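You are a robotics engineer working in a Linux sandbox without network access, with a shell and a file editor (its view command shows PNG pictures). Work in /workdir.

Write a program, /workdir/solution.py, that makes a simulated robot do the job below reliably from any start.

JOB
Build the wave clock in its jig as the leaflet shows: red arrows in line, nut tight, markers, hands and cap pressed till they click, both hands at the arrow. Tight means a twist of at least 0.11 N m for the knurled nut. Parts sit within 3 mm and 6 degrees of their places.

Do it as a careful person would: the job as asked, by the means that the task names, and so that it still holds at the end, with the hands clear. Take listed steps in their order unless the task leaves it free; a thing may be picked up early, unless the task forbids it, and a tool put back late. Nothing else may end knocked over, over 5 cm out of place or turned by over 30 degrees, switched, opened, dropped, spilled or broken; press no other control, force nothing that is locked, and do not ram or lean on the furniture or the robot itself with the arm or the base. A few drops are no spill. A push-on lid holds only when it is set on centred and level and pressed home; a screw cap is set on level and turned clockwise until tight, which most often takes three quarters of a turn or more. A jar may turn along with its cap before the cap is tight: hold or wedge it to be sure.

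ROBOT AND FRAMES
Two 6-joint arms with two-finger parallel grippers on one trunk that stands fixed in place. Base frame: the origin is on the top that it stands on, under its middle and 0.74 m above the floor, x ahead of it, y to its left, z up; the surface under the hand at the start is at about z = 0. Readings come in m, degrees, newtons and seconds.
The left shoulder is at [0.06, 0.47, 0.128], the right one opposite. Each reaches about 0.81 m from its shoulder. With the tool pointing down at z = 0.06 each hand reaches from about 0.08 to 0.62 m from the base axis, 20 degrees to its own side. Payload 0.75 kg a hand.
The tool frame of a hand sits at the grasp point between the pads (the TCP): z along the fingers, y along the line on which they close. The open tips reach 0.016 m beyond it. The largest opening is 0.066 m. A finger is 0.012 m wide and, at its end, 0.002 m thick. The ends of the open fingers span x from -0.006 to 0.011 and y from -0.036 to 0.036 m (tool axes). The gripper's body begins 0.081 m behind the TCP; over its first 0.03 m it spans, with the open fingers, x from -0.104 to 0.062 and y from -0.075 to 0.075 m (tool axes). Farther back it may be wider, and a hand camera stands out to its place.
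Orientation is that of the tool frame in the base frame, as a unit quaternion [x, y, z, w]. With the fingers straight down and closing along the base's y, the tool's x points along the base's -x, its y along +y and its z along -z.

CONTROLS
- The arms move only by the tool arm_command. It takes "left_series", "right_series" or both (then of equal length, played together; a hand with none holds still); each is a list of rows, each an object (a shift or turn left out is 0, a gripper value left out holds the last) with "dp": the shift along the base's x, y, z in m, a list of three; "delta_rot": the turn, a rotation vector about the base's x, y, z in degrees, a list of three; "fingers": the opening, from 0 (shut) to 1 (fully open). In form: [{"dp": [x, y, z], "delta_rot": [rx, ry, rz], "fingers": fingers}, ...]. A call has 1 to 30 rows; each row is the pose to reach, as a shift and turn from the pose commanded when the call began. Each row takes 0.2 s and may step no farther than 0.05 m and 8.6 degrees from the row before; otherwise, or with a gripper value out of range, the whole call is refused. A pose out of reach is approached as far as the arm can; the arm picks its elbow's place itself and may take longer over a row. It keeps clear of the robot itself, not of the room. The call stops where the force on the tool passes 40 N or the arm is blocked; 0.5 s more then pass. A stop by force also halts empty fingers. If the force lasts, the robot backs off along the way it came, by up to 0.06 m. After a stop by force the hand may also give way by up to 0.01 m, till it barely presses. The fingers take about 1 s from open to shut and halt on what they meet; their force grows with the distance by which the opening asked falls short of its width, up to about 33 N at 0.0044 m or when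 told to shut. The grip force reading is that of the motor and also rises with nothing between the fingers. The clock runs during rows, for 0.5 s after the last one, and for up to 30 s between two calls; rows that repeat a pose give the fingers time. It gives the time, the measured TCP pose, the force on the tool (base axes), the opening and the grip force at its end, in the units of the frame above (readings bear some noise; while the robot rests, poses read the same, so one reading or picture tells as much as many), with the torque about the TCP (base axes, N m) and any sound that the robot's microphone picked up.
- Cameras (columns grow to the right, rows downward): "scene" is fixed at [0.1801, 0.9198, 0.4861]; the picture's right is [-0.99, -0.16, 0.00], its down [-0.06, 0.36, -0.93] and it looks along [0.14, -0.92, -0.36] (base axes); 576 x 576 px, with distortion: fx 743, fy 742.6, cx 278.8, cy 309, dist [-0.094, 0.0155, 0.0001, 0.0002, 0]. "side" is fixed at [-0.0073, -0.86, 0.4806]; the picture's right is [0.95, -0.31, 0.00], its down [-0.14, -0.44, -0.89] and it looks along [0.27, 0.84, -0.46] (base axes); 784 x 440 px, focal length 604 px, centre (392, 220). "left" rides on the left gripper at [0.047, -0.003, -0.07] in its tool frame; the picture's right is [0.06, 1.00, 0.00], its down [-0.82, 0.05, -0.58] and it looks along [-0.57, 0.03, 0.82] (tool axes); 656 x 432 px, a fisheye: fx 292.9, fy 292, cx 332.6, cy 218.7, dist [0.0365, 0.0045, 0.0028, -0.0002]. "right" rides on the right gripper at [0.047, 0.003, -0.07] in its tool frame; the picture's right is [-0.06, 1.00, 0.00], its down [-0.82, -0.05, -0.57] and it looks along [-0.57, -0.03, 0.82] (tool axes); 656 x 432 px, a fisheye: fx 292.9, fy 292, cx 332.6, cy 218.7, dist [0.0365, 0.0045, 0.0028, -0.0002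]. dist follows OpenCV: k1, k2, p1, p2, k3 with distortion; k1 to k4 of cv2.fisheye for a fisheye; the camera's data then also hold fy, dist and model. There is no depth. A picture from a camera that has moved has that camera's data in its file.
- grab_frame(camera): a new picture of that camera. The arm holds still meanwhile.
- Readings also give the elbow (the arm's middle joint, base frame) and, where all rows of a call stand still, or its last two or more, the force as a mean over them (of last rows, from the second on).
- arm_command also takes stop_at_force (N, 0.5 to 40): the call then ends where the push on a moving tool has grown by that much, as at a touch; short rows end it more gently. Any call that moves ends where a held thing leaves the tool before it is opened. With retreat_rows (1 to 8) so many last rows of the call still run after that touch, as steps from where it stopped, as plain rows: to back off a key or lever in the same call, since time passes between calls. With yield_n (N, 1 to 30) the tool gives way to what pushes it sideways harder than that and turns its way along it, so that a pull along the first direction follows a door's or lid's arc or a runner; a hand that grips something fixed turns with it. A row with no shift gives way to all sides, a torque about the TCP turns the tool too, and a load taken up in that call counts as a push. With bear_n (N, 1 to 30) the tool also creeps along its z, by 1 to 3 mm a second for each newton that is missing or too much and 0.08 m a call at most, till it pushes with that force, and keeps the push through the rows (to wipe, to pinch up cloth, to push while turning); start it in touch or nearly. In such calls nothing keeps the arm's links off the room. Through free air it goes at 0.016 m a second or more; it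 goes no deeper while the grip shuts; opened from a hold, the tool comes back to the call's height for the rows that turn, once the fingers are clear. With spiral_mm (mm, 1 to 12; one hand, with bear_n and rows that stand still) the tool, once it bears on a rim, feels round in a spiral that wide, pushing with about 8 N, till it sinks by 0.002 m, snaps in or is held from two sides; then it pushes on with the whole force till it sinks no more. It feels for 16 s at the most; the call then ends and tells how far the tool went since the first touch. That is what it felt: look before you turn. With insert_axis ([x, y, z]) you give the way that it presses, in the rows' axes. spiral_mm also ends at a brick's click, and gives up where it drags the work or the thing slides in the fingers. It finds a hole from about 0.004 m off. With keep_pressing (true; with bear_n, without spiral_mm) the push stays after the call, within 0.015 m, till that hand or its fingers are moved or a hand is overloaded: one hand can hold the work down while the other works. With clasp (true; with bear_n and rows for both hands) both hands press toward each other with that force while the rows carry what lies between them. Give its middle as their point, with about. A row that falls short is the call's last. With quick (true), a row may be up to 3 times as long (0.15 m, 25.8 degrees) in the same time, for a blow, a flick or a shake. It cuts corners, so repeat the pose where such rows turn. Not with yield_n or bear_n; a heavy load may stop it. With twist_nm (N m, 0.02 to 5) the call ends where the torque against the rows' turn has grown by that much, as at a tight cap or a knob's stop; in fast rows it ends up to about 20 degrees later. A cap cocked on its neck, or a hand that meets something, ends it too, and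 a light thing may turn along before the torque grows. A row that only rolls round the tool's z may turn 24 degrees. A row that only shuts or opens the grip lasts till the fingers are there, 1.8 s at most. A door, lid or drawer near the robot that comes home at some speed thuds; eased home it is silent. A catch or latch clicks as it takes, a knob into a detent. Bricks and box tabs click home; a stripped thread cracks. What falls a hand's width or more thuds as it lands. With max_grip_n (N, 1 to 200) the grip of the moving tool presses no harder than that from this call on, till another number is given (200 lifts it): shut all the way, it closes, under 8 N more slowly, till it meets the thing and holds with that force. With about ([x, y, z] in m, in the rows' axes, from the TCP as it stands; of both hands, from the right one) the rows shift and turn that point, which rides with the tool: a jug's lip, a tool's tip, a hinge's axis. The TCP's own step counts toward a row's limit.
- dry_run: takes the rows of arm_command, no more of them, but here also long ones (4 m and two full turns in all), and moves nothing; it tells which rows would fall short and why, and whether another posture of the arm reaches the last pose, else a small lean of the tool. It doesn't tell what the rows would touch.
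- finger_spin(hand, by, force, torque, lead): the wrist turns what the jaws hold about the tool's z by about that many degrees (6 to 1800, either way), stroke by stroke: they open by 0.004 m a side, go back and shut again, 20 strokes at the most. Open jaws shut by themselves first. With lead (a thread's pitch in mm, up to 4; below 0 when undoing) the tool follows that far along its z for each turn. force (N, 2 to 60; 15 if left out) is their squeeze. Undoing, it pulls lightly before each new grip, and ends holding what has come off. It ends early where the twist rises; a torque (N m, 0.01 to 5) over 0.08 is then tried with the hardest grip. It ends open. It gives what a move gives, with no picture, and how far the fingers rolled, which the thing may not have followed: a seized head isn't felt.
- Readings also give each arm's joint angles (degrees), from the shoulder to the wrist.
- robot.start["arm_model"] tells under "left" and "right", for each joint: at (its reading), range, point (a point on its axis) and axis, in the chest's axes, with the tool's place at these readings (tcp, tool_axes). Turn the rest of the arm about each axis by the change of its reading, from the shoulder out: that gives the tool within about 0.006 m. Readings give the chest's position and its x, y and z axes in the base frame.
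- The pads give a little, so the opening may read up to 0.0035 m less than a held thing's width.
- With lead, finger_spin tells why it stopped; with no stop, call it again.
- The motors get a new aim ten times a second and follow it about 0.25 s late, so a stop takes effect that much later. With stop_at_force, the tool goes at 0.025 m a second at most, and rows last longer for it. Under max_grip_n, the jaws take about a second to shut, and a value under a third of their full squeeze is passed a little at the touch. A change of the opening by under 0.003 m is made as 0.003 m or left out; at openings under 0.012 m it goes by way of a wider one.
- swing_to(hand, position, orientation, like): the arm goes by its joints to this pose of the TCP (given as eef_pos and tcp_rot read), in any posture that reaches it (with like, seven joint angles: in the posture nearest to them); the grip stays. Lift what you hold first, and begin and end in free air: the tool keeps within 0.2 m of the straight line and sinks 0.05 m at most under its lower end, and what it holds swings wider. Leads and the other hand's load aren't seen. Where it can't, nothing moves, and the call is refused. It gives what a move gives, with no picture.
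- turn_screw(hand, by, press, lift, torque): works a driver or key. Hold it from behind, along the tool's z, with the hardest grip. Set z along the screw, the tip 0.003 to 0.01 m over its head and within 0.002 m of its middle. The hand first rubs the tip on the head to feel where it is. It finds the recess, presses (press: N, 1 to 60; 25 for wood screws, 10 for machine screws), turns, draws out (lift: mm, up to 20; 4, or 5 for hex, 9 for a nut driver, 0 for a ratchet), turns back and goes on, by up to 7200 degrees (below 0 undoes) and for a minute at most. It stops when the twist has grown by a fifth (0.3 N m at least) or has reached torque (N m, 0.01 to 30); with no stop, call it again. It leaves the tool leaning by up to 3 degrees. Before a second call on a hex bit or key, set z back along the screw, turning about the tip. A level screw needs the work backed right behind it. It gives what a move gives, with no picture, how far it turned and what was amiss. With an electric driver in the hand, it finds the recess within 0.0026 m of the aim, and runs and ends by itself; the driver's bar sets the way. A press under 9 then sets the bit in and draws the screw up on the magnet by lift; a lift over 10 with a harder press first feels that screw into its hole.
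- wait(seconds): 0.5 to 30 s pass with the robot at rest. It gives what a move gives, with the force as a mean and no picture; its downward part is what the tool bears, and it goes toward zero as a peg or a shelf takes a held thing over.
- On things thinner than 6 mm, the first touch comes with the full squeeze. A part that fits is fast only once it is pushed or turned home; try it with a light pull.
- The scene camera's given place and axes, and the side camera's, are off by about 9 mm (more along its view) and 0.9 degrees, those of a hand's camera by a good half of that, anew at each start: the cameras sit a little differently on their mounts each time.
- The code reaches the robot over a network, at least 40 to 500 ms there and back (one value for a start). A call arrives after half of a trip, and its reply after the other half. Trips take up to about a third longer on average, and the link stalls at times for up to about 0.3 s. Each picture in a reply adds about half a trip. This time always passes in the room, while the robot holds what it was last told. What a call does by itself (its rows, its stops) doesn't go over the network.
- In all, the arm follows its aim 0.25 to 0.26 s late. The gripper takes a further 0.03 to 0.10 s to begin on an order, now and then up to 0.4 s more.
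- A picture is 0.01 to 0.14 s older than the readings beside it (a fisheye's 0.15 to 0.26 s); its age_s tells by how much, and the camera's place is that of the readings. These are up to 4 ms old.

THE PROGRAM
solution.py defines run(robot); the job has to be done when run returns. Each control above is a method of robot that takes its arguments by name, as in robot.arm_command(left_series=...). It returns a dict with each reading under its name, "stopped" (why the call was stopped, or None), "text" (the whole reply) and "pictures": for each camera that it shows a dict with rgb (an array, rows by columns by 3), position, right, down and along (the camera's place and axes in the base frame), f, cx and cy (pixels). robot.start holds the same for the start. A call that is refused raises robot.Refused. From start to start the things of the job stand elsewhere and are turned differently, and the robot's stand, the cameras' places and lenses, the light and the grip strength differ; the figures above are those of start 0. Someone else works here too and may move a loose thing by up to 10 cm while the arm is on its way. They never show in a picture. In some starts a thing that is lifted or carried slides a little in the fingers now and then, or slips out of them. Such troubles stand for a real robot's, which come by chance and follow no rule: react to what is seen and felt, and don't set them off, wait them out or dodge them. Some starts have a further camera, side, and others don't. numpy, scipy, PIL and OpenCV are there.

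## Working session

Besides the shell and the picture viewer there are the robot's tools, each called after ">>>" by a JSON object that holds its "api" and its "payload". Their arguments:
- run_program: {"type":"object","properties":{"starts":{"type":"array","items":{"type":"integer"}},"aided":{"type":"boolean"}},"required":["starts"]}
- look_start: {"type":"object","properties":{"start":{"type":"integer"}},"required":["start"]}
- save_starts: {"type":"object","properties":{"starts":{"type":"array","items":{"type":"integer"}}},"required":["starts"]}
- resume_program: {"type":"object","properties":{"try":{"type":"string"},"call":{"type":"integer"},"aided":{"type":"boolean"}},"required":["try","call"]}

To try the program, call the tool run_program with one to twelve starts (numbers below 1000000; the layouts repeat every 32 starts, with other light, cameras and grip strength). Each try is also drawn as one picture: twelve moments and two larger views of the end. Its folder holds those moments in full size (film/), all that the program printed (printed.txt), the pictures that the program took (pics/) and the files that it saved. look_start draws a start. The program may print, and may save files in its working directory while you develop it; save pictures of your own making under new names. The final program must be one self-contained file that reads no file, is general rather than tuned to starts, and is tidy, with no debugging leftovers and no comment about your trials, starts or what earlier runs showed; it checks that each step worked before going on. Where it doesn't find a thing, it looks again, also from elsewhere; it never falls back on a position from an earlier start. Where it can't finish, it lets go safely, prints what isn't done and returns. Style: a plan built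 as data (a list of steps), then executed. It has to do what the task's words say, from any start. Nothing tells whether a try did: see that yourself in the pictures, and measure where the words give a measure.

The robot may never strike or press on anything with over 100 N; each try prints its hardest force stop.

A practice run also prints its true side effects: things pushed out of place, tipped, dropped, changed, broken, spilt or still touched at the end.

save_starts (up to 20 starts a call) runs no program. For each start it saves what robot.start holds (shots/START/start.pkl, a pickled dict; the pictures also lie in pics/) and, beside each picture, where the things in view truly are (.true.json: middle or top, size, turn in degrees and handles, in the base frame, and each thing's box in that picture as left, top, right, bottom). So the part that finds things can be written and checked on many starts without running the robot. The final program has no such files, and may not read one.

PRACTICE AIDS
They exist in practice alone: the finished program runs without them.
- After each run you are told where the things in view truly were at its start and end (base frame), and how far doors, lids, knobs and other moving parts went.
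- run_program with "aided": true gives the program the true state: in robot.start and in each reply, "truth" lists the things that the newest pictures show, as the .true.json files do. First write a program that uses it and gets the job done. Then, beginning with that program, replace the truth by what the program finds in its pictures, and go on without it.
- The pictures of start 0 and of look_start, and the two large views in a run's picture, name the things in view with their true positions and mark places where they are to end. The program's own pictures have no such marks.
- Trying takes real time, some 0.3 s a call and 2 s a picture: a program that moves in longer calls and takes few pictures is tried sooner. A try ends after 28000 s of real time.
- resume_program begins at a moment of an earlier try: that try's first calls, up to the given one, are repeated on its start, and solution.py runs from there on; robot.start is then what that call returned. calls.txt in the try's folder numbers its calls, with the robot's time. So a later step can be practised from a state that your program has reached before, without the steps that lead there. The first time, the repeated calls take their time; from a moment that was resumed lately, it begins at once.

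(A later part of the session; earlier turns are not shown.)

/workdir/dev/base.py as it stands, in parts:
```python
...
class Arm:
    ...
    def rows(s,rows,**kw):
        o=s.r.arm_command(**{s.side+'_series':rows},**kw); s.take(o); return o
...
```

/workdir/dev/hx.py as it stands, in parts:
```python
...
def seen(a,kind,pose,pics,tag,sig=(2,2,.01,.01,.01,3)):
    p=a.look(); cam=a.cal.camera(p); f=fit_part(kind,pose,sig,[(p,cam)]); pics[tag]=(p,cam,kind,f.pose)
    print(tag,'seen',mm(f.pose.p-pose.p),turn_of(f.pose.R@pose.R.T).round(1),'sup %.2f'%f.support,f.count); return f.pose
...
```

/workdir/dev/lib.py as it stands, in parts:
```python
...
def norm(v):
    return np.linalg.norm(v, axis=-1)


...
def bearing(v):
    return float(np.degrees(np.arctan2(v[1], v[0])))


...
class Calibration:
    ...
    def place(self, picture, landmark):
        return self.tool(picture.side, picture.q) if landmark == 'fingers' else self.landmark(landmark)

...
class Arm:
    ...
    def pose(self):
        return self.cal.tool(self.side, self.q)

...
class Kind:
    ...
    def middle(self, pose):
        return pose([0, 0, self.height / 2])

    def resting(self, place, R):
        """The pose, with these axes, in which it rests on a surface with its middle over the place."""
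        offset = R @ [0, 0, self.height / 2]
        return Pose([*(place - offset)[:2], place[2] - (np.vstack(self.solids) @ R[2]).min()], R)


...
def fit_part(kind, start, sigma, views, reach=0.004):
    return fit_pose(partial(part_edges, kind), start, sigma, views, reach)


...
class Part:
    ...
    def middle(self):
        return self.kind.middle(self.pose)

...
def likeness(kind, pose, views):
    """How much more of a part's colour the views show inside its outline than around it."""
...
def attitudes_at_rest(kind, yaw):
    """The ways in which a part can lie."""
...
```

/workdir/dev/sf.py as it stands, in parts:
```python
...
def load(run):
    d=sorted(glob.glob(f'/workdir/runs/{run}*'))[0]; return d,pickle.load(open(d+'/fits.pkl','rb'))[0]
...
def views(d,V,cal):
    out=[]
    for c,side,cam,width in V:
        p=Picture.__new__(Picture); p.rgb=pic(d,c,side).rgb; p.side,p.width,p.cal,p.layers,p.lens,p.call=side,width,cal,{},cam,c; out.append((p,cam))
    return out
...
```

```bash
cd /workdir; cat src/f_parts.py; cat src/b_camera.py
```

```text
# ---------------------------------------------------------------- the parts' shapes

def prism(corners, low, high):
    return np.array([[x, y, z] for z in (low, high) for x, y in corners], float) * MM


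def drum(diameter, low, high):
    return prism(heading(np.arange(0, 360, 12.0))[:, :2] * diameter / 2, low, high)


@dataclass(eq=False)
class Kind:
    """A sort of part. Its frame has the origin in the middle of the face it rests on when fitted, and z up its axis.

    Its shape is a list of convex solids, of which those from the number in_front on show against the earlier ones.
    """
    name: str
    tone: str
    width: float
    height: float
    solids: list
    peg: float = 0.0
    in_front: int = 0

    def middle(self, pose):
        return pose([0, 0, self.height / 2])

    def resting(self, place, R):
        """The pose, with these axes, in which it rests on a surface with its middle over the place."""
        offset = R @ [0, 0, self.height / 2]
        return Pose([*(place - offset)[:2], place[2] - (np.vstack(self.solids) @ R[2]).min()], R)


def round_part(name, tone, width, height, *more, peg=0.0, bevel=0.0):
    body = np.vstack([drum(width, bevel, height - bevel), drum(width - 2 * bevel, 0, height)]) if bevel else drum(width, 0, height)
    return Kind(name, tone, width * MM, height * MM, [body, *more], peg * MM)


def blade(length, widest, half_width):
    return prism([(0, -2.8), (widest, -half_width), (length, 0), (widest, half_width), (0, 2.8)], 0.5, 1.5)


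BODY = np.vstack([corner + 2.5 * heading(90 * k - np.arange(0, 91, 30.0))[:, :2] for k, corner in enumerate(rectangle(51, 51))])
SHAFT = Kind('shaft', 'gold', 0.008, 0.0545, [drum(8, 16, 32), drum(5, 32, 41.5), drum(3, 41.5, 49.5), drum(1.6, 49.5, 54.5)])
MOVEMENT = Kind('clock movement', 'black', 0.056, 0.016, [np.vstack([prism(BODY, 2, 14), prism(0.96 * BODY, 0.3, 15.7)]), prism([(28, -10), (50, -10), (50, 10), (28, 10)], 1, 2), *SHAFT.solids], in_front=2)
RUBBER = round_part('rubber washer', 'black', 24, 3)
BRASS = round_part('brass washer', 'gold', 20, 2)
NUT = round_part('knurled nut', 'steel', 19.5, 6)
LARGE = round_part('large marker', 'gold', 17.5, 10, np.vstack([drum(7.4, -5, 0), drum(5.4, -6, 0)]), peg=6, bevel=0.5)
SMALL = round_part('small marker', 'black', 13.2, 10, np.vstack([drum(5.8, -5, 0), drum(4, -6, 0)]), peg=6, bevel=0.6)
HOUR = round_part('hour hand', 'black', 13.9, 8, blade(56.5, 36.5, 6.7))
MINUTE = round_part('minute hand', 'black', 13.9, 8, blade(85, 55, 4.6))
CAP = Kind('red cap', 'red', 0.012, 0.008, [np.vstack([drum(12, 0, 8), drum(9, 0, 9.5), drum(3, 0, 11)])])
KIT = {MOVEMENT: 1, MINUTE: 1, HOUR: 1, RUBBER: 1, BRASS: 1, NUT: 1, CAP: 1, LARGE: 4, SMALL: 8}
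HANDS = (HOUR, MINUTE)
POINTED = (MOVEMENT, *HANDS)
PUSH_FITS = (LARGE, SMALL, HOUR, MINUTE, CAP)


def silhouette(kind, pose, camera, spacing=2.0):
    """Points (in the part's frame) along the outline of its convex solids, their pixels, outward normals and solids."""
    hulls, found = [], []
    for number, solid in enumerate(kind.solids):
        pixels = camera.project(pose(solid))
        order = cv2.convexHull(pixels.astype(np.float32), returnPoints=False)[:, 0]
        ring = np.r_[order, order[0]]
        sides = np.diff(pixels[ring], axis=0)
        normals = unit(sides[:, ::-1] * [1, -1])
        normals *= np.sign((normals * (pixels[order] - pixels.mean(0))).sum())
        hulls.append((normals, (normals * pixels[order]).sum(1)))
        way = np.r_[0, np.cumsum(norm(sides))]
        at = (np.arange(int(np.clip(way[-1] / spacing, 8, 160))) + 0.5)
        at *= way[-1] / len(at)
        points = np.column_stack([np.interp(at, way, solid[ring, k]) for k in range(3)])
        found.append((points, normals[np.searchsorted(way, at) - 1], np.full(len(at), number)))
    points, normals, owner = map(np.concatenate, zip(*found))
    pixels, keep = camera.project(pose(points)), np.ones(len(points), bool)
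    for number, (outward, limit) in enumerate(hulls):
        keep &= (owner == number) | ((owner >= kind.in_front) & (number < kind.in_front)) | (((pixels + 1.5 * normals) @ outward.T - limit).max(1) > 0.5)
    return points[keep], pixels[keep], normals[keep], owner[keep]


@dataclass
class Fit:
    """A part's pose as pictures show it, with the share and the number of its visible outline's points that agree."""
    pose: Pose
    support: float
    count: int


def part_edges(kind, pose, picture, camera, reach):
    points, pixels, normals, owner = silhouette(kind, pose, camera)
    shown = sample(picture.layer('clear'), pixels + 2 * normals) > 0.99
    points, pixels, normals, owner = points[shown], pixels[shown], normals[shown], owner[shown]
    dark = (kind.tone == 'black') & ((kind is not MOVEMENT) | (owner == 0))
    offset, good = np.zeros(len(points)), np.zeros(len(points), bool)
    if dark.any():
        offset[dark], rise = strongest_rise(picture.layer('shade' if reach > 2.5 else 'light'), pixels[dark], normals[dark], reach)
        good[dark] = rise > (0.012 if reach > 2.5 else 0.003)
    if not dark.all():
        offset[~dark], rise = strongest_rise(picture.layer('tint'), pixels[~dark], normals[~dark], reach)
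        good[~dark] = rise > 0.008
    return Edges(points[good], (pixels + normals * offset[:, None])[good], normals[good], len(points), max(0.5, reach / 3))


def fit_pose(edges_of, start, sigma, views, reach):
    """Fits a thing's edges to (picture, camera) views. sigma: how far (mm, degrees) it may be from the start pose."""
    x, sigma = np.zeros(6), np.asarray(sigma, float)
    for narrowing in (1, 0.7, 0.45, 0.25, 0, 0):
        pose = start.turned(x[3:]).shifted(x[:3] * MM)
        found = [(camera, edges_of(pose, picture, camera, np.clip(narrowing * reach * camera.focal[0] / norm(camera.p - pose.p), 1.8, 25))) for picture, camera in views]
        for _ in range(3):
            pose, A, b, agree = start.turned(x[3:]).shifted(x[:3] * MM), np.diag(sigma ** -2.0), -x / sigma ** 2, 0
            for camera, edges in found:
                world = pose(edges.points)
                slope = camera.slope(world, edges.normals)
                J = np.c_[slope * MM, np.radians(np.cross(world - pose.p, slope))]
                miss = ((camera.project(world) - edges.pixels) * edges.normals).sum(1)
                weight = 0.3 / (edges.scatter ** 2 + miss ** 2)
                A, b, agree = A + J.T @ (J * weight[:, None]), b - J.T @ (weight * miss), agree + (np.abs(miss) < 0.9).sum()
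            x = x + np.linalg.solve(A, b)
    sought = sum(edges.sought for _, edges in found)
    return Fit(start.turned(x[3:]).shifted(x[:3] * MM), agree / max(sought, 1), int(agree))


def fit_part(kind, start, sigma, views, reach=0.004):
    return fit_pose(partial(part_edges, kind), start, sigma, views, reach)


def best_fit(kind, starts, sigma, views, reach=0.004):
    return max((fit_part(kind, start, sigma, views, reach) for start in starts), key=lambda fit: fit.count * fit.support)


def fit_shape(shape, start, sigma, views, reach=0.004):
    return fit_pose(partial(shape_edges, shape), start, sigma, views, reach)


# ---------------------------------------------------------------- pictures

LINEAR = ((np.arange(256) / 255.0) ** 2.2).astype(np.float32)


def camera_mount(side):
    """Where a hand camera is meant to sit in its tool's frame."""
    s = -SENSE[side]
    axes = np.array([[0.0603 * s, 0.9982, 0], [-0.8164, 0.0494 * s, -0.5755], [-0.5744, 0.0346 * s, 0.8179]])
    return Pose([0.0474, -0.0029 * s, -0.0703], Rotation.from_matrix(axes.T).as_matrix())


MOUNT = {side: camera_mount(side) for side in SIDES}


class Camera:
    """A fisheye camera at a pose."""

    def __init__(self, pose, focal, centre, dist):
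        self.pose, self.p, self.focal, self.centre, self.dist = pose, pose.p, focal, centre, dist

    def at(self, pose):
        return Camera(pose, self.focal, self.centre, self.dist)

    def stretch(self, theta):
        t, k = theta * theta, self.dist
        return 1 + t * (k[0] + t * (k[1] + t * (k[2] + t * k[3])))

    def project(self, points):
        v = (points - self.p) @ self.pose.R
        r = np.hypot(v[..., 0], v[..., 1]) + 1e-12
        theta = np.minimum(np.arctan2(r, v[..., 2]), 1.7)
        return v[..., :2] * (theta * self.stretch(theta) / r)[..., None] * self.focal + self.centre

    def slope(self, points, normals):
        """How many pixels the points' images move along the normals, per metre along x, y and z."""
        moved = self.project(points[:, None] + 1e-5 * np.eye(3)) - self.project(points)[:, None]
        return (moved * normals[:, None]).sum(-1) / 1e-5


def sample(image, pixels):
    """Bilinear values of an image at an array of pixel positions; 0 outside it."""
    shape = pixels.shape[:-1]
    count = int(np.prod(shape))
    grid = np.zeros((count // 512 + 1, 512, 2), np.float32)
    grid.reshape(-1, 2)[:count] = pixels.reshape(-1, 2)
    values = cv2.remap(image, grid, None, cv2.INTER_LINEAR)
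    return values.reshape(-1, *image.shape[2:])[:count].reshape(shape + image.shape[2:])


@dataclass
class Outline:
    """Points on a thing's edges, each with the edge's direction and a direction out of the thing."""
    points: np.ndarray
    along: np.ndarray
    out: np.ndarray

    def __add__(self, other):
        return Outline(*(np.vstack(pair) for pair in zip(vars(self).values(), vars(other).values())))

    def __getitem__(self, keep):
        return Outline(self.points[keep], self.along[keep], self.out[keep])

    def placed(self, pose):
        return Outline(pose(self.points), self.along @ pose.R.T, self.out @ pose.R.T)

    def flipped(self):
        return Outline(self.points, self.along, -self.out)

    def facing(self, eye):
        """The cosine between each point's way out and its way to the eye."""
        return (unit(eye - self.points) * self.out).sum(1)

    def seen_by(self, camera):
        """The points' pixels and the outward normals in the picture."""
        pixels = camera.project(self.points)
        tangent = unit(camera.project(self.points + 1e-5 * self.along) - pixels)
        normal = tangent[:, ::-1] * [1, -1]
        outward = ((camera.project(self.points + 1e-5 * self.out) - pixels) * normal).sum(1)
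        return pixels, normal * np.where(outward < 0, -1, 1)[:, None]


def joined(outlines):
    return sum(outlines, Outline(*np.zeros((3, 0, 3))))


def circle(centre, radius, count):
    out = heading(np.arange(count) * 360.0 / count)
    return Outline(np.asarray(centre, float) + radius * out, np.cross(Z, out), out)


def line(a, b, out, count, margin=0.06):
    a, b = np.asarray(a, float), np.asarray(b, float)
    points = a + np.outer(np.linspace(margin, 1 - margin, count), b - a)
    return Outline(points, np.tile(unit(b - a), (count, 1)), np.tile(unit(out), (count, 1)))


def polygon(corners, z, spacing, closed=True):
    """The edges between corners that run anticlockwise on the level z."""
    corners = [np.array([x, y, z]) for x, y in corners]
    pairs = zip(corners, corners[1:] + corners[:1] * closed)
    return joined(line(a, b, np.cross(b - a, Z), max(2, int(norm(b - a) / spacing))) for a, b in pairs)


def rectangle(length, width):
    return [(length / 2, -width / 2), (length / 2, width / 2), (-length / 2, width / 2), (-length / 2, -width / 2)]


def strongest_rise(image, pixels, normals, reach):
    """Offset along each normal, within reach pixels, where the image rises (a colour image: changes) most; and by how much."""
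    steps = np.arange(-np.ceil(reach) - 4, np.ceil(reach) + 4.1, 0.5)
    grid = pixels[:, None] + normals[:, None] * steps[:, None]
    aside = (normals[:, ::-1] * [1, -1])[:, None]
    profile = sum(sample(image, grid + aside * k) for k in (-1, 0, 1)) / 3
    rise = ndimage.gaussian_filter1d(profile, 1.6, axis=1, order=1) * 2
    rise = norm(rise) if image.ndim == 3 else rise
    best = np.where(np.abs(steps) <= reach, rise * (1 - 0.4 * (steps / reach) ** 2), -np.inf).argmax(1)
    rows = np.arange(len(best))
    best += np.argmax([rise[rows, best + k] for k in (-1, 0, 1)], axis=0) - 1
    a, b, c = (rise[rows, best + k] for k in (-1, 0, 1))
    offset = steps[best] + 0.25 * np.clip((a - c) / np.minimum(a - 2 * b + c, -1e-9), -1, 1)
    return offset, np.where((b >= a) & (b >= c), b, 0)


# Edges of a finger, in millimetres from its pad's plane (tool axes): across the tip, up the far side, up the back.
FINGER_EDGES = np.array([[[8.6, 0, 15.6], [-1.4, -0.1, 15.6]], [[-1.35, -0.15, 15.6], [-10.8, 2.5, -10.4]], [[8.5, 1.95, 15.6], [13.8, 13.15, -10.4]]])
FINGER_HULL = np.array([[8.6, 0, 15.6], [-1.4, -0.1, 15.6], [8.5, 1.95, 15.6], [-1.4, 1.95, 15.6], [-10.8, 2.5, -10.4], [13.8, 13.2, -10.4],
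                        [-28, 7, -58], [36, 7, -58], [24, 25, -38], [36, 30, -58], [-28, 30, -58]])


def finger_points(points, width, sign):
    return (points * MM + Y * width / 2) * [1, sign, 1]


def finger_outline(width):
    """The fingers' visible edges in the tool's frame."""
    parts = []
    for sign in (1, -1):
        for (a, b), out, count, margin in zip(finger_points(FINGER_EDGES, width, sign), (Z, -Y * sign, Y * sign), (6, 14, 12), (0.22, 0.1, 0.12)):
            parts.append(line(a, b, out, count, margin))
    return joined(parts)


class Picture:
    """A hand camera's picture with the joint angles it was taken at, and its colours sorted."""

    def __init__(self, side, data, q, width, cal):
        self.side, self.q, self.width, self.rgb, self.cal = side, q, width, data['rgb'], cal
        self.lens = Camera(MOUNT[side], np.array([data['f'], data['fy']]), np.array([data['cx'], data['cy']]) - 0.5, data['dist'])
        self.sightings, self.equations = {}, None

    @lru_cache(maxsize=48)
    def layer(self, name):
        return getattr(self, 'make_' + name)()

    def make_colour(self):
        """Linear colours, scaled so that the green bench has the same colour in every light."""
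        colour = LINEAR[self.rgb]
        coarse = cv2.resize(colour, None, fx=0.25, fy=0.25, interpolation=cv2.INTER_AREA).reshape(-1, 3)
        bench = coarse[(coarse[:, 0] < 0.7 * coarse[:, 1]) & (coarse[:, 2] < 0.85 * coarse[:, 1]) & (coarse[:, 1] > 0.03)]
        if len(bench) < 200:
            return colour
        cast = np.median(bench / bench[:, 1:2], axis=0)
        gain = (np.array([0.43, 1, 0.55]) / cast) ** 0.6 * 0.2 / np.percentile(bench[:, 1], 65)
        return colour * gain.astype(np.float32)

    def make_smooth(self):
        return cv2.GaussianBlur(self.layer('colour'), (0, 0), 1.0)

    def make_light(self):
        return self.layer('colour').mean(2)

    def make_shade(self):
        return np.sqrt(self.layer('light'))

    def make_tint(self):
        """Colours in which a change of hue counts for more than a change of brightness."""
        root = np.sqrt(self.layer('colour') + 0.002)
        return root - 0.7 * root.mean(2, keepdims=True)

    def make_warmth(self):
        return self.layer('colour')[..., 0] - 0.8 * self.layer('colour')[..., 1]

    def make_hue(self):
        """Logarithms of red over green and of blue over green."""
        logs = np.log(self.layer('smooth') + 0.003)
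        return np.dstack([logs[..., 0] - logs[..., 1], logs[..., 2] - logs[..., 1]])

    def make_bench(self):
        red, blue = self.layer('hue').transpose(2, 0, 1)
        return ((red < -0.3) & (blue < -0.15)).astype(np.float32)

    def make_wood(self):
        red, blue = self.layer('hue').transpose(2, 0, 1)
        return ((red > 0.05) & (blue < -0.5) & (red < 1.3)).astype(np.float32)

    def make_black(self):
        red, blue = self.layer('hue').transpose(2, 0, 1)
        return ((self.layer('smooth').mean(2) < 0.05) & (red > -0.3) & (red < 0.45) & (blue > -0.55) & (blue < 0.5)).astype(np.float32)

    def make_gold(self):
        red, blue = self.layer('hue').transpose(2, 0, 1)
        gleam = (red > -0.25) & (blue < -0.4) & (red + 0.25 * blue < -0.17)
        return np.maximum((blue < -1.95) & (red < 1.1), 0.7 * gleam).astype(np.float32)

    def make_steel(self):
        red, blue = self.layer('hue').transpose(2, 0, 1)
        return ((self.layer('smooth').mean(2) > 0.04) & (red > -0.25) & (red < 0.3) & (blue > -0.5) & (blue < 0.3)).astype(np.float32)

    def make_red(self):
        red, blue = self.layer('hue').transpose(2, 0, 1)
        return ((red > 1.2) & (red - blue > 1.2) & (blue > -0.9)).astype(np.float32)

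    def make_clear(self):
        """1 where neither the fingers nor the lens's rim hide the view."""
        clear = np.zeros(self.rgb.shape[:2], np.uint8)
        cv2.circle(clear, tuple(self.lens.centre.astype(int).tolist()), 322, 1, -1)
        clear[:3], clear[-3:], clear[:, :3], clear[:, -3:] = 0, 0, 0, 0
        for sign in (1, -1):
            corners = finger_points(FINGER_HULL, self.width, sign)
            chords = corners[:, None, None] + (corners - corners[:, None])[:, :, None] * np.linspace(0, 1, 12)[:, None]
            cv2.polylines(clear, self.lens.at(self.cal.mount(self.side)).project(chords).reshape(-1, 12, 2).round().astype(np.int32), False, 0, 5)
        _, labels, stats, _ = cv2.connectedComponentsWithStats(clear, connectivity=4)
        return (labels == 1 + stats[1:, cv2.CC_STAT_AREA].argmax()).astype(np.float32)
```

```bash
cd /workdir/dev; cat > r1.py <<'E'
from sf import *
import time
d=sorted(glob.glob('/workdir/runs/045_start149*'))[0]; F,cal=pickle.load(open(d+'/fits.pkl','rb'))
for call in (165,169,560,612):
  for n,w,what,f,V in F:
    if n==call and w=='examine' and what.name=='small marker':
        print('---',n,f.pose.p.round(4),round(f.pose.tilt),round(f.pose.yaw),round(f.support,2),[v[0] for v in V])
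        if call<200 and norm(f.pose.p[:2]-[.374,-.078])>.02: continue
        if call>200 and norm(f.pose.p[:2]-[.251,-.131])>.02: continue
        vs=views(d,V,cal); place=SMALL.middle(f.pose); place[2]=0 if call<200 else 0.012
        t=time.process_time(); rows=[]
        for R in attitudes_at_rest(SMALL,0):
            s=SMALL.resting(place,R)
            fit=fit_part(SMALL,s,(4,4,.15,.3,.3,15 if 10<s.tilt<170 else .01),vs,.005)
            rows.append((round((fit.support+likeness(SMALL,fit.pose,vs))/2,2),round(fit.support,2),round(likeness(SMALL,s,vs),2),round(s.tilt),round(bearing(s.R[:,2])),round(bearing(fit.pose.R[:,2]))))
        print(time.process_time()-t)
        for r in sorted(rows)[::-1]: print(r)
E
python3 r1.py; grep -n -E "examine" ../runs/045_start149/log.txt | sed -n 1,6p; grep -A3 -E "^#(165|169) " ../runs/045_start149/log.txt | head -20
```

```text
--- 165 [ 0.379 -0.083  0.005] 53 139 0.76 [162]
0.151395179
(np.float64(0.77), np.float64(1.0), 0.56, 90, -45, -31)
(np.float64(0.74), np.float64(0.83), 0.67, 53, 135, 139)
(np.float64(0.7), np.float64(0.85), 0.55, 90, 0, -23)
(np.float64(0.65), np.float64(0.71), 0.58, 180, -90, -103)
(np.float64(0.64), np.float64(0.71), 0.54, 0, 0, 48)
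(np.float64(0.63), np.float64(0.73), 0.56, 90, 90, 79)
(np.float64(0.63), np.float64(0.69), 0.57, 90, 135, 135)
(np.float64(0.62), np.float64(0.67), 0.6, 53, -45, -31)
(np.float64(0.58), np.float64(0.59), 0.59, 53, 90, 81)
(np.float64(0.58), np.float64(0.59), 0.58, 53, 0, -7)
(np.float64(0.56), np.float64(0.58), 0.54, 53, -135, -134)
(np.float64(0.56), np.float64(0.56), 0.61, 90, -135, -120)
(np.float64(0.55), np.float64(0.54), 0.56, 90, 180, 170)
(np.float64(0.55), np.float64(0.52), 0.58, 53, 180, 173)
(np.float64(0.54), np.float64(0.54), 0.56, 53, 45, 52)
(np.float64(0.53), np.float64(0.52), 0.55, 90, -90, -94)
(np.float64(0.48), np.float64(0.38), 0.6, 90, 45, 50)
(np.float64(0.47), np.float64(0.36), 0.62, 53, -90, -98)
--- 169 [ 0.374 -0.078  0.005] 53 -64 0.64 [167, 169]
0.30251266
(np.float64(0.7), np.float64(0.68), 0.67, 90, -45, -30)
(np.float64(0.69), np.float64(0.67), 0.62, 90, 0, -30)
(np.float64(0.64), np.float64(0.57), 0.71, 53, -90, -64)
(np.float64(0.63), np.float64(0.54), 0.71, 53, -45, -61)
(np.float64(0.6), np.float64(0.51), 0.69, 53, 180, 175)
(np.float64(0.55), np.float64(0.47), 0.65, 180, -90, 172)
(np.float64(0.54), np.float64(0.48), 0.59, 90, 135, 144)
(np.float64(0.53), np.float64(0.37), 0.68, 53, -135, -145)
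(np.float64(0.53), np.float64(0.37), 0.64, 90, 180, -176)
(np.float64(0.49), np.float64(0.39), 0.6, 90, 45, 45)
(np.float64(0.49), np.float64(0.34), 0.58, 53, 45, 57)
(np.float64(0.49), np.float64(0.33), 0.64, 53, 90, 78)
(np.float64(0.47), np.float64(0.34), 0.63, 90, -135, -129)
(np.float64(0.47), np.float64(0.25), 0.65, 53, 135, 137)
(np.float64(0.45), np.float64(0.28), 0.6, 90, 90, 74)
(np.float64(0.44), np.float64(0.33), 0.55, 0, 0, 15)
(np.float64(0.44), np.float64(0.24), 0.63, 53, 0, 0)
(np.float64(0.4), np.float64(0.22), 0.63, 90, -90, -82)
--- 560 [ 0.291 -0.171  0.012] 0 0 0.98 [560, 558]
--- 560 [ 0.252 -0.132  0.012] 0 0 0.8 [560, 558]
0.2991070100000002
(np.float64(0.71), np.float64(0.72), 0.62, 53, -90, -77)
(np.float64(0.71), np.float64(0.72), 0.57, 53, -45, -76)
(np.float64(0.65), np.float64(0.62), 0.61, 90, -45, -69)
(np.float64(0.63), np.float64(0.57), 0.63, 90, -90, -71)
(np.float64(0.63), np.float64(0.51), 0.76, 180, -90, 28)
(np.float64(0.6), np.float64(0.58), 0.66, 90, 135, 121)
(np.float64(0.58), np.float64(0.55), 0.56, 53, -135, -144)
(np.float64(0.54), np.float64(0.49), 0.55, 53, 0, 4)
(np.float64(0.54), np.float64(0.47), 0.66, 90, 90, 95)
(np.float64(0.54), np.float64(0.44), 0.63, 90, 45, 36)
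(np.float64(0.52), np.float64(0.38), 0.62, 90, -135, -143)
(np.float64(0.52), np.float64(0.36), 0.61, 90, 0, 6)
(np.float64(0.5), np.float64(0.39), 0.58, 53, 45, 39)
(np.float64(0.5), np.float64(0.38), 0.58, 53, 180, 178)
(np.float64(0.49), np.float64(0.34), 0.55, 0, 0, 63)
(np.float64(0.49), np.float64(0.33), 0.63, 53, 135, 134)
(np.float64(0.47), np.float64(0.29), 0.64, 53, 90, 100)
(np.float64(0.46), np.float64(0.23), 0.66, 90, 180, 176)
--- 612 [ 0.252 -0.132  0.012] 0 0 0.76 [612, 610]
0.30767177999999995
(np.float64(0.65), np.float64(0.6), 0.62, 53, -90, -75)
(np.float64(0.64), np.float64(0.58), 0.57, 53, -45, -73)
(np.float64(0.63), np.float64(0.56), 0.6, 90, -45, -68)
(np.float64(0.62), np.float64(0.54), 0.63, 90, -90, -71)
(np.float64(0.61), np.float64(0.45), 0.77, 180, -90, 20)
(np.float64(0.58), np.float64(0.55), 0.66, 90, 90, 103)
(np.float64(0.57), np.float64(0.55), 0.54, 53, 0, 19)
(np.float64(0.56), np.float64(0.45), 0.63, 90, -135, -146)
(np.float64(0.55), np.float64(0.47), 0.65, 90, 135, 127)
(np.float64(0.51), np.float64(0.43), 0.56, 53, -135, -141)
(np.float64(0.51), np.float64(0.39), 0.63, 90, 45, 39)
(np.float64(0.49), np.float64(0.36), 0.57, 53, 45, 42)
(np.float64(0.49), np.float64(0.33), 0.64, 53, 135, 131)
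(np.float64(0.49), np.float64(0.32), 0.62, 90, 0, 1)
(np.float64(0.48), np.float64(0.29), 0.66, 90, 180, -176)
(np.float64(0.47), np.float64(0.34), 0.57, 53, 180, 178)
(np.float64(0.46), np.float64(0.3), 0.56, 0, 0, 59)
(np.float64(0.43), np.float64(0.21), 0.64, 53, 90, 91)
17:#106   examine clock movement 0.89 [525.4, -423.8, -0.1] yaw-161.5 tilt0.1 d [-0.3, -0.1, 0.1]
36:#135   examine minute hand 0.78 [506.9, -114.2, 16.3] yaw-99.2 tilt0.4 d [-0.1, -0.2, 0.1]
37:#135   examine rubber washer 0.84 [455.6, -116.2, 16.3] yaw-0.0 tilt0.3 d [-0.2, -0.1, 0.2]
57:#165   examine small marker 0.76 [379.1, -83.3, 5.3] yaw139.3 tilt53.0 d [1.3, -1.7, -4.7]
58:#169   examine small marker 0.64 [373.8, -78.4, 5.3] yaw-63.8 tilt53.0 d [-5.3, 4.9, 0.0]
81:#224   examine brass washer 0.85 [446.2, -175.5, 16.2] yaw-0.0 tilt0.1 d [-0.3, 0.1, 0.1]
#165   examine small marker 0.76 [379.1, -83.3, 5.3] yaw139.3 tilt53.0 d [1.3, -1.7, -4.7]
#169   examine small marker 0.64 [373.8, -78.4, 5.3] yaw-63.8 tilt53.0 d [-5.3, 4.9, 0.0]
#169   plan_move small marker [373.8, -78.4, 5.3] yaw-63.8 tilt53.0 right gripyaw  lean 23/30 depth 3.5 to rack [251.4, -131.6, 13.5] yaw60.1 tilt0.0 q [ 41.  33.  86.  28.  59. -91.] [60. 37. 78.  2. 96. -4.] cpu3.5
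#172   fit take small marker d [0.6, -0.1, -0.0] [-0. -0.  0.] sup 0.32/19 -> [374.4, -78.5, 5.3] yaw-63.8 tilt53.0
#178   take w 0.014 cpu0.2
#180   fit measure_load small marker d [0.0, -0.0, 5.1] [ 0.  -0.9  0. ] sup 0.47/17 -> [0.0, -0.0, 5.1]
```

```bash
cd /workdir/runs; for d in 03[5-9]_* 04*; do [ -f $d/log.txt ] && awk -v d=$d '/plan_move/ && !/NONE/{pm=$0} / take w/{ if (pm !~ /to dial|to jig/) {match(pm,/plan_move [a-z]+ [a-z]+/); k=substr(pm,RSTART+10,RLENGTH-10); match(pm,/tilt[0-9.]+/); t=substr(pm,RSTART,RLENGTH); match(pm,/ to [a-z]+/); b=substr(pm,RSTART,RLENGTH); print d,$1,k,t,b,(pm ~ /BALL/)?"BALL":"", $4}}' $d/log.txt; done | sort -k3,4 -k7 | awk '{print}' | head -120; grep -h "not gripped" 03[5-9]_*/log.txt 04*/log.txt | sed 's/^#[0-9]* //' | sort | uniq -c
```

```text
039_start34 #161 clock movement tilt0.2  to table  0.055
045_start130 #113 clock movement tilt0.1  to table  0.055
041_start45 #126 clock movement tilt0.2  to table  0.0551
042_start33 #818 hour hand tilt0.4  to table  0.012
045_start150 #814 hour hand tilt0.3  to table  0.012
041_start48 #742 hour hand tilt0.1  to table  0.0121
042_start77 #870 hour hand tilt0.7  to table  0.0121
045_start130 #822 hour hand tilt0.4  to table  0.0121
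045_start140 #839 hour hand tilt0.3  to table  0.0121
045_start144 #753 hour hand tilt0.4  to table  0.0121
040_start34 #751 hour hand tilt0.2  to table  0.0122
041_start35 #725 hour hand tilt0.1  to table  0.0122
041_start53 #747 hour hand tilt0.1  to table  0.0122
042_start32 #775 hour hand tilt0.3  to table  0.0122
042_start43 #817 hour hand tilt0.4  to table  0.0122
042_start50 #809 hour hand tilt0.5  to table  0.0122
042_start58 #779 hour hand tilt0.7  to table  0.0122
042_start67 #827 hour hand tilt0.4  to table  0.0122
045_start134 #820 hour hand tilt0.4  to table  0.0122
045_start147 #802 hour hand tilt0.5  to table  0.0122
041_start44 #761 hour hand tilt0.1  to table  0.0123
040_start51 #843 hour hand tilt0.5  to table  0.0124
037_start52 #767 hour hand tilt0.1  to table  0.0127
039_start52 #381 hour hand tilt0.2  to table  0.0127
039_start49 #392 hour hand tilt0.1  to table  0.0128
037_start34 #812 hour hand tilt0.3  to table  0.0129
037_start37 #921 hour hand tilt0.2  to table  0.0129
039_start34 #467 hour hand tilt0.3  to table  0.0129
045_start149 #470 large marker tilt44.0  to table  0.016
036_start5 #467 large marker tilt90.0  to table  0.0163
036_start5 #513 large marker tilt0.1  to table  0.0163
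037_start52 #463 large marker tilt0.0  to table  0.0163
037_start55 #530 large marker tilt0.1  to table  0.0163
042_start58 #469 large marker tilt0.0  to table  0.0163
036_start21 #489 large marker tilt44.0  to table  0.0164
037_start49 #499 large marker tilt0.0  to table  0.0164
042_start67 #515 large marker tilt180.0  to table  0.0164
045_start132 #485 large marker tilt44.0  to table  0.0164
045_start140 #527 large marker tilt0.0  to table  0.0164
037_start37 #456 large marker tilt0.1  to table  0.0165
037_start55 #409 large marker tilt180.0  to table  0.0165
037_start55 #429 large marker tilt90.0  to table  0.0165
041_start44 #475 large marker tilt0.0  to table  0.0165
041_start53 #454 large marker tilt44.0  to table  0.0165
042_start57 #454 large marker tilt0.1  to table  0.0165
045_start130 #531 large marker tilt0.0  to table  0.0165
045_start151 #501 large marker tilt0.0  to table  0.0165
037_start34 #543 large marker tilt0.0  to table  0.0166
040_start34 #484 large marker tilt0.0  to table  0.0166
040_start36 #507 large marker tilt44.0  to table  0.0166
040_start51 #499 large marker tilt0.0  to table  0.0166
042_start50 #392 large marker tilt44.1  to table  0.0166
042_start50 #500 large marker tilt0.0  to table  0.0166
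045_start134 #480 large marker tilt0.1  to table  0.0166
045_start147 #480 large marker tilt0.0  to table  0.0166
041_start38 #489 large marker tilt0.1  to table  0.0167
042_start67 #533 large marker tilt90.1  to table  0.0167
042_start33 #865 minute hand tilt0.4  to table  0.012
042_start57 #813 minute hand tilt0.7  to table  0.012
045_start150 #865 minute hand tilt0.5  to table  0.012
041_start48 #794 minute hand tilt0.4  to table  0.0121
042_start77 #921 minute hand tilt0.2  to table  0.0121
045_start130 #868 minute hand tilt0.5  to table  0.0121
045_start140 #888 minute hand tilt0.1  to table  0.0121
045_start144 #803 minute hand tilt0.6  to table  0.0121
040_start34 #795 minute hand tilt0.1  to table  0.0122
041_start35 #774 minute hand tilt0.3  to table  0.0122
041_start38 #833 minute hand tilt0.2  to table  0.0122
041_start53 #794 minute hand tilt0.6  to table  0.0122
042_start32 #830 minute hand tilt0.6  to table  0.0122
042_start43 #867 minute hand tilt0.6  to table  0.0122
042_start50 #862 minute hand tilt0.5  to table  0.0122
042_start58 #832 minute hand tilt0.2  to table  0.0122
042_start67 #898 minute hand tilt0.5  to table  0.0122
045_start134 #868 minute hand tilt0.6  to table  0.0122
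045_start147 #852 minute hand tilt0.7  to table  0.0122
041_start44 #812 minute hand tilt0.6  to table  0.0123
040_start51 #896 minute hand tilt0.3  to table  0.0124
037_start52 #944 minute hand tilt0.8  to table  0.0127
039_start52 #477 minute hand tilt0.8  to table  0.0127
036_start21 #939 minute hand tilt0.6  to table  0.0128
037_start55 #841 minute hand tilt0.1  to table  0.0128
039_start49 #667 minute hand tilt0.1  to table  0.0128
037_start34 #967 minute hand tilt0.3  to table  0.0129
037_start37 #967 minute hand tilt0.5  to table  0.0129
039_start34 #669 minute hand tilt0.0  to table  0.0129
042_start93 #923 red cap tilt89.9  to table  0.0108
042_start67 #948 red cap tilt180.0  to table  0.0111
042_start67 #968 red cap tilt90.0  to table  0.0111
041_start48 #507 small marker tilt90.0  to rack  0.0112
045_start151 #174 small marker tilt0.0  to rack  0.0112
036_start15 #176 small marker tilt0.0  to rack  0.0113
035_start10 #502 small marker tilt90.0  to rack  0.0114
036_start5 #178 small marker tilt0.0  to rack  0.0114
037_start37 #173 small marker tilt0.0  to rack  0.0114
037_start55 #184 small marker tilt0.0  to rack  0.0114
045_start130 #200 small marker tilt0.0  to rack  0.0114
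037_start34 #177 small marker tilt0.0  to rack  0.0115
037_start47 #178 small marker tilt0.0  to rack  0.0115
039_start34 #241 small marker tilt0.0  to rack  0.0115
039_start47 #179 small marker tilt0.0  to rack  0.0115
040_start34 #188 small marker tilt0.0  to rack  0.0115
040_start36 #172 small marker tilt0.0  to rack  0.0115
041_start61 #184 small marker tilt0.0  to rack  0.0115
041_start61 #594 small marker tilt90.0  to rack  0.0115
042_start33 #577 small marker tilt90.0  to rack  0.0115
042_start59 #197 small marker tilt0.0  to rack  0.0115
042_start93 #177 small marker tilt0.0  to rack  0.0115
045_start134 #565 small marker tilt90.0  to rack  0.0115
045_start144 #508 small marker tilt89.9  to rack  0.0115
045_start147 #761 small marker tilt90.1  to rack  0.0115
045_start155 #177 small marker tilt0.0  to rack  0.0115
036_start23 #174 small marker tilt0.0  to rack  0.0116
037_start49 #808 small marker tilt90.0  to rack  0.0116
040_start51 #790 small marker tilt90.1  to rack  0.0116
040_start60 #668 small marker tilt90.1  to rack  0.0116
040_start60 #731 small marker tilt90.0  to rack  0.0116
041_start53 #175 small marker tilt90.0  to rack  0.0116
045_start132 #174 small marker tilt0.0  to rack  0.0116
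042_start32 #179 small marker tilt0.0  to rack  0.0117
      7 PRINT Setback: the small marker was not gripped.
```

```bash
cd /workdir/dev; cat > r2.py <<'E'
from sf import *
import time
rows=[]
for d in sorted(glob.glob('/workdir/runs/04[25]_*')):
  if not os.path.exists(d+'/fits.pkl'): continue
  F,cal=pickle.load(open(d+'/fits.pkl','rb')); seen=set()
  for n,w,what,f,V in F:
    if w=='examine' and what.name in('small marker','large marker') and len(V)==2 and abs(V[0][0]-V[1][0])<4 and n>100:
        k=SMALL if what.name[0]=='s' else LARGE
        key=(k.name,tuple((f.pose.p*100).round()))
        if key in seen and '149' not in d: continue
        seen.add(key)
        if f.pose.tilt<10 and len(seen)%3 and '149' not in d: continue
        vs=views(d,V,cal); place=k.middle(f.pose); place[2]=f.pose.p[2] if f.pose.tilt<10 else (f.pose(np.vstack(k.solids)))[:,2].min()
        own=fit_part(k,f.pose,(1,1,.15,.3,.3,.01),vs,.002); best=(0,)
        for R in attitudes_at_rest(k,0):
            s=k.resting(place,R)
            fit=fit_part(k,s,(4,4,.15,.3,.3,15 if 10<s.tilt<170 else .01),vs,.005)
            best=max(best,(round((fit.support+likeness(k,fit.pose,vs))/2,2),round(fit.support,2),round(s.tilt),round(bearing(fit.pose.R[:,2]))))
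        print(d[-12:],n,k.name[:5],'z%.0f'%(1000*f.pose.p[2]),'tilt',round(f.pose.tilt),round(bearing(f.pose.R[:,2])),'score %.2f sup %.2f lik %.2f'%(f.support,own.support,likeness(k,f.pose,vs)),'| alt',*best,flush=True)
E
timeout 500 python3 r2.py > ../tmp/r2.txt; wc -l ../tmp/r2.txt; grep -v "tilt 0 " ../tmp/r2.txt; echo; grep "tilt 0 " ../tmp/r2.txt | sort -k11 -n | head -40
```

```text
136 ../tmp/r2.txt
/042_start33 512 small z7 tilt 90 91 score 0.68 sup 0.67 lik 0.69 | alt 0.68 0.67 90 91
/042_start33 530 small z7 tilt 90 97 score 0.38 sup 0.28 lik 0.55 | alt 0.68 0.77 53 74
/042_start33 547 small z10 tilt 180 -47 score 0.55 sup 0.46 lik 0.65 | alt 0.7 0.83 53 75
/042_start33 567 small z7 tilt 90 18 score 0.68 sup 0.78 lik 0.59 | alt 0.69 0.79 90 18
/042_start50 384 large z6 tilt 44 96 score 0.53 sup 0.62 lik 0.45 | alt 0.53 0.62 44 96
/042_start50 406 large z6 tilt 44 85 score 0.82 sup 0.92 lik 0.72 | alt 0.83 0.94 44 85
/042_start67 508 large z10 tilt 180 32 score 0.56 sup 0.58 lik 0.54 | alt 0.56 0.58 180 34
/042_start67 528 large z9 tilt 90 17 score 0.67 sup 0.64 lik 0.70 | alt 0.7 0.69 90 18
/042_start77 472 large z6 tilt 44 177 score 0.66 sup 0.81 lik 0.51 | alt 0.66 0.8 44 177
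/042_start93 542 small z7 tilt 90 91 score 0.69 sup 0.66 lik 0.72 | alt 0.69 0.66 90 91
/042_start93 566 small z7 tilt 90 49 score 0.22 sup 0.25 lik 0.19 | alt 0.65 0.68 53 71
/042_start93 566 small z5 tilt 53 66 score 0.69 sup 0.77 lik 0.61 | alt 0.7 0.78 53 66
045_start132 434 large z6 tilt 44 -178 score 0.74 sup 0.88 lik 0.60 | alt 0.74 0.89 44 -178
045_start132 476 large z6 tilt 44 -176 score 0.73 sup 0.84 lik 0.62 | alt 0.73 0.84 44 -176
045_start132 533 small z7 tilt 90 94 score 0.70 sup 0.69 lik 0.72 | alt 0.7 0.69 90 95
045_start132 550 small z7 tilt 90 106 score 0.36 sup 0.22 lik 0.47 | alt 0.7 0.78 53 78
045_start134 140 small z7 tilt 90 -2 score 0.67 sup 0.69 lik 0.65 | alt 0.67 0.68 90 -2
045_start134 558 small z7 tilt 90 73 score 0.70 sup 0.77 lik 0.63 | alt 0.7 0.77 90 73
045_start144 500 small z7 tilt 90 -97 score 0.72 sup 0.75 lik 0.68 | alt 0.71 0.75 90 -97
045_start147 138 small z10 tilt 180 47 score 0.74 sup 0.76 lik 0.72 | alt 0.74 0.76 180 47
045_start147 475 small z10 tilt 180 -1 score 0.80 sup 0.98 lik 0.62 | alt 0.8 0.98 180 61
045_start147 536 small z7 tilt 90 170 score 0.07 sup 0.14 lik 0.01 | alt 0.21 0.26 53 127
045_start147 536 small z5 tilt 53 -165 score 0.72 sup 0.76 lik 0.67 | alt 0.72 0.76 53 -163
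045_start147 755 small z7 tilt 90 -150 score 0.68 sup 0.71 lik 0.66 | alt 0.68 0.71 90 -150
045_start149 169 small z5 tilt 53 -64 score 0.64 sup 0.55 lik 0.71 | alt 0.7 0.68 90 -30
045_start149 461 large z6 tilt 44 -104 score 0.74 sup 0.81 lik 0.66 | alt 0.74 0.81 44 -104
045_start150 522 small z7 tilt 90 0 score 0.72 sup 0.81 lik 0.64 | alt 0.73 0.82 90 0
045_start150 541 small z7 tilt 90 38 score 0.18 sup 0.18 lik 0.16 | alt 0.49 0.32 180 -156
045_start150 541 small z5 tilt 53 74 score 0.71 sup 0.79 lik 0.63 | alt 0.71 0.79 53 74
045_start152 491 small z7 tilt 90 152 score 0.63 sup 0.57 lik 0.69 | alt 0.62 0.56 90 151
045_start152 509 small z5 tilt 53 -89 score 0.73 sup 0.85 lik 0.62 | alt 0.74 0.86 53 -92

045_start149 612 small z12 tilt 0 134 score 0.76 sup 0.49 lik 0.78 | alt 0.66 0.62 53 -75
/042_start59 482 large z6 tilt 0 89 score 0.67 sup 0.52 lik 0.75 | alt 0.64 0.52 180 -87
045_start149 667 small z12 tilt 0 -136 score 0.75 sup 0.53 lik 0.69 | alt 0.72 0.78 90 -66
/042_start32 453 large z6 tilt 0 138 score 0.66 sup 0.55 lik 0.69 | alt 0.62 0.55 180 -13
045_start149 560 small z12 tilt 0 152 score 0.80 sup 0.57 lik 0.77 | alt 0.71 0.72 53 -76
045_start151 730 small z6 tilt 0 12 score 0.68 sup 0.57 lik 0.72 | alt 0.63 0.56 180 146
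045_start149 514 small z12 tilt 0 62 score 0.81 sup 0.58 lik 0.77 | alt 0.73 0.75 53 -70
/042_start58 509 small z6 tilt 0 -18 score 0.69 sup 0.60 lik 0.75 | alt 0.62 0.53 180 81
/042_start57 465 large z6 tilt 0 156 score 0.68 sup 0.61 lik 0.71 | alt 0.68 0.63 180 -22
045_start149 822 small z12 tilt 0 156 score 0.80 sup 0.61 lik 0.72 | alt 0.71 0.76 90 -78
/042_start77 498 large z6 tilt 0 165 score 0.64 sup 0.62 lik 0.63 | alt 0.65 0.66 180 -16
045_start149 718 small z12 tilt 0 168 score 0.79 sup 0.62 lik 0.71 | alt 0.72 0.78 90 -71
045_start130 466 large z12 tilt 0 52 score 0.76 sup 0.63 lik 0.63 | alt 0.63 0.63 180 -130
/042_start43 748 small z6 tilt 0 116 score 0.68 sup 0.64 lik 0.67 | alt 0.66 0.64 180 -24
045_start151 400 large z6 tilt 0 140 score 0.73 sup 0.64 lik 0.76 | alt 0.71 0.66 180 -57
045_start149 770 small z12 tilt 0 -175 score 0.80 sup 0.65 lik 0.71 | alt 0.7 0.74 90 -79
045_start134 475 large z6 tilt 0 -92 score 0.74 sup 0.66 lik 0.75 | alt 0.71 0.66 180 87
045_start138 447 large z6 tilt 0 175 score 0.68 sup 0.66 lik 0.65 | alt 0.68 0.71 180 -7
/042_start50 434 large z12 tilt 0 69 score 0.80 sup 0.68 lik 0.67 | alt 0.67 0.67 180 -113
/042_start58 438 large z6 tilt 0 141 score 0.73 sup 0.68 lik 0.72 | alt 0.71 0.7 180 -45
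/042_start93 473 large z6 tilt 0 153 score 0.72 sup 0.68 lik 0.73 | alt 0.72 0.71 180 -30
045_start140 475 large z6 tilt 0 156 score 0.69 sup 0.68 lik 0.64 | alt 0.68 0.71 180 -47
/042_start93 410 large z6 tilt 0 148 score 0.76 sup 0.69 lik 0.76 | alt 0.73 0.7 180 -45
045_start149 409 large z6 tilt 0 166 score 0.75 sup 0.70 lik 0.75 | alt 0.74 0.73 180 -13
045_start149 482 large z6 tilt 0 163 score 0.72 sup 0.70 lik 0.69 | alt 0.71 0.72 180 -14
045_start152 446 large z6 tilt 0 -93 score 0.78 sup 0.70 lik 0.80 | alt 0.75 0.69 180 117
045_start155 473 large z6 tilt 0 173 score 0.71 sup 0.70 lik 0.66 | alt 0.7 0.74 180 -44
/042_start57 401 large z6 tilt 0 151 score 0.77 sup 0.71 lik 0.77 | alt 0.75 0.72 180 -29
045_start150 404 large z6 tilt 0 -12 score 0.78 sup 0.71 lik 0.78 | alt 0.75 0.72 180 170
045_start147 416 large z6 tilt 0 118 score 0.75 sup 0.72 lik 0.76 | alt 0.75 0.74 180 -76
045_start151 496 large z6 tilt 0 109 score 0.76 sup 0.73 lik 0.77 | alt 0.76 0.74 180 -60
045_start149 381 large z6 tilt 0 126 score 0.72 sup 0.74 lik 0.68 | alt 0.73 0.77 180 -36
/042_start50 459 large z12 tilt 0 137 score 0.80 sup 0.76 lik 0.59 | alt 0.67 0.76 180 -51
045_start149 431 large z6 tilt 0 139 score 0.74 sup 0.76 lik 0.68 | alt 0.74 0.79 180 -37
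/042_start50 512 large z6 tilt 0 68 score 0.80 sup 0.77 lik 0.77 | alt 0.76 0.76 180 -124
/042_start59 439 large z12 tilt 0 -79 score 0.88 sup 0.78 lik 0.71 | alt 0.74 0.77 180 107
045_start132 434 large z12 tilt 0 -113 score 0.90 sup 0.79 lik 0.74 | alt 0.77 0.81 180 67
/042_start33 405 large z6 tilt 0 170 score 0.80 sup 0.80 lik 0.74 | alt 0.77 0.8 180 2
045_start152 604 small z12 tilt 0 22 score 0.85 sup 0.80 lik 0.64 | alt 0.74 0.83 180 -127
/042_start43 456 large z12 tilt 0 146 score 0.89 sup 0.81 lik 0.73 | alt 0.77 0.8 180 -28
```

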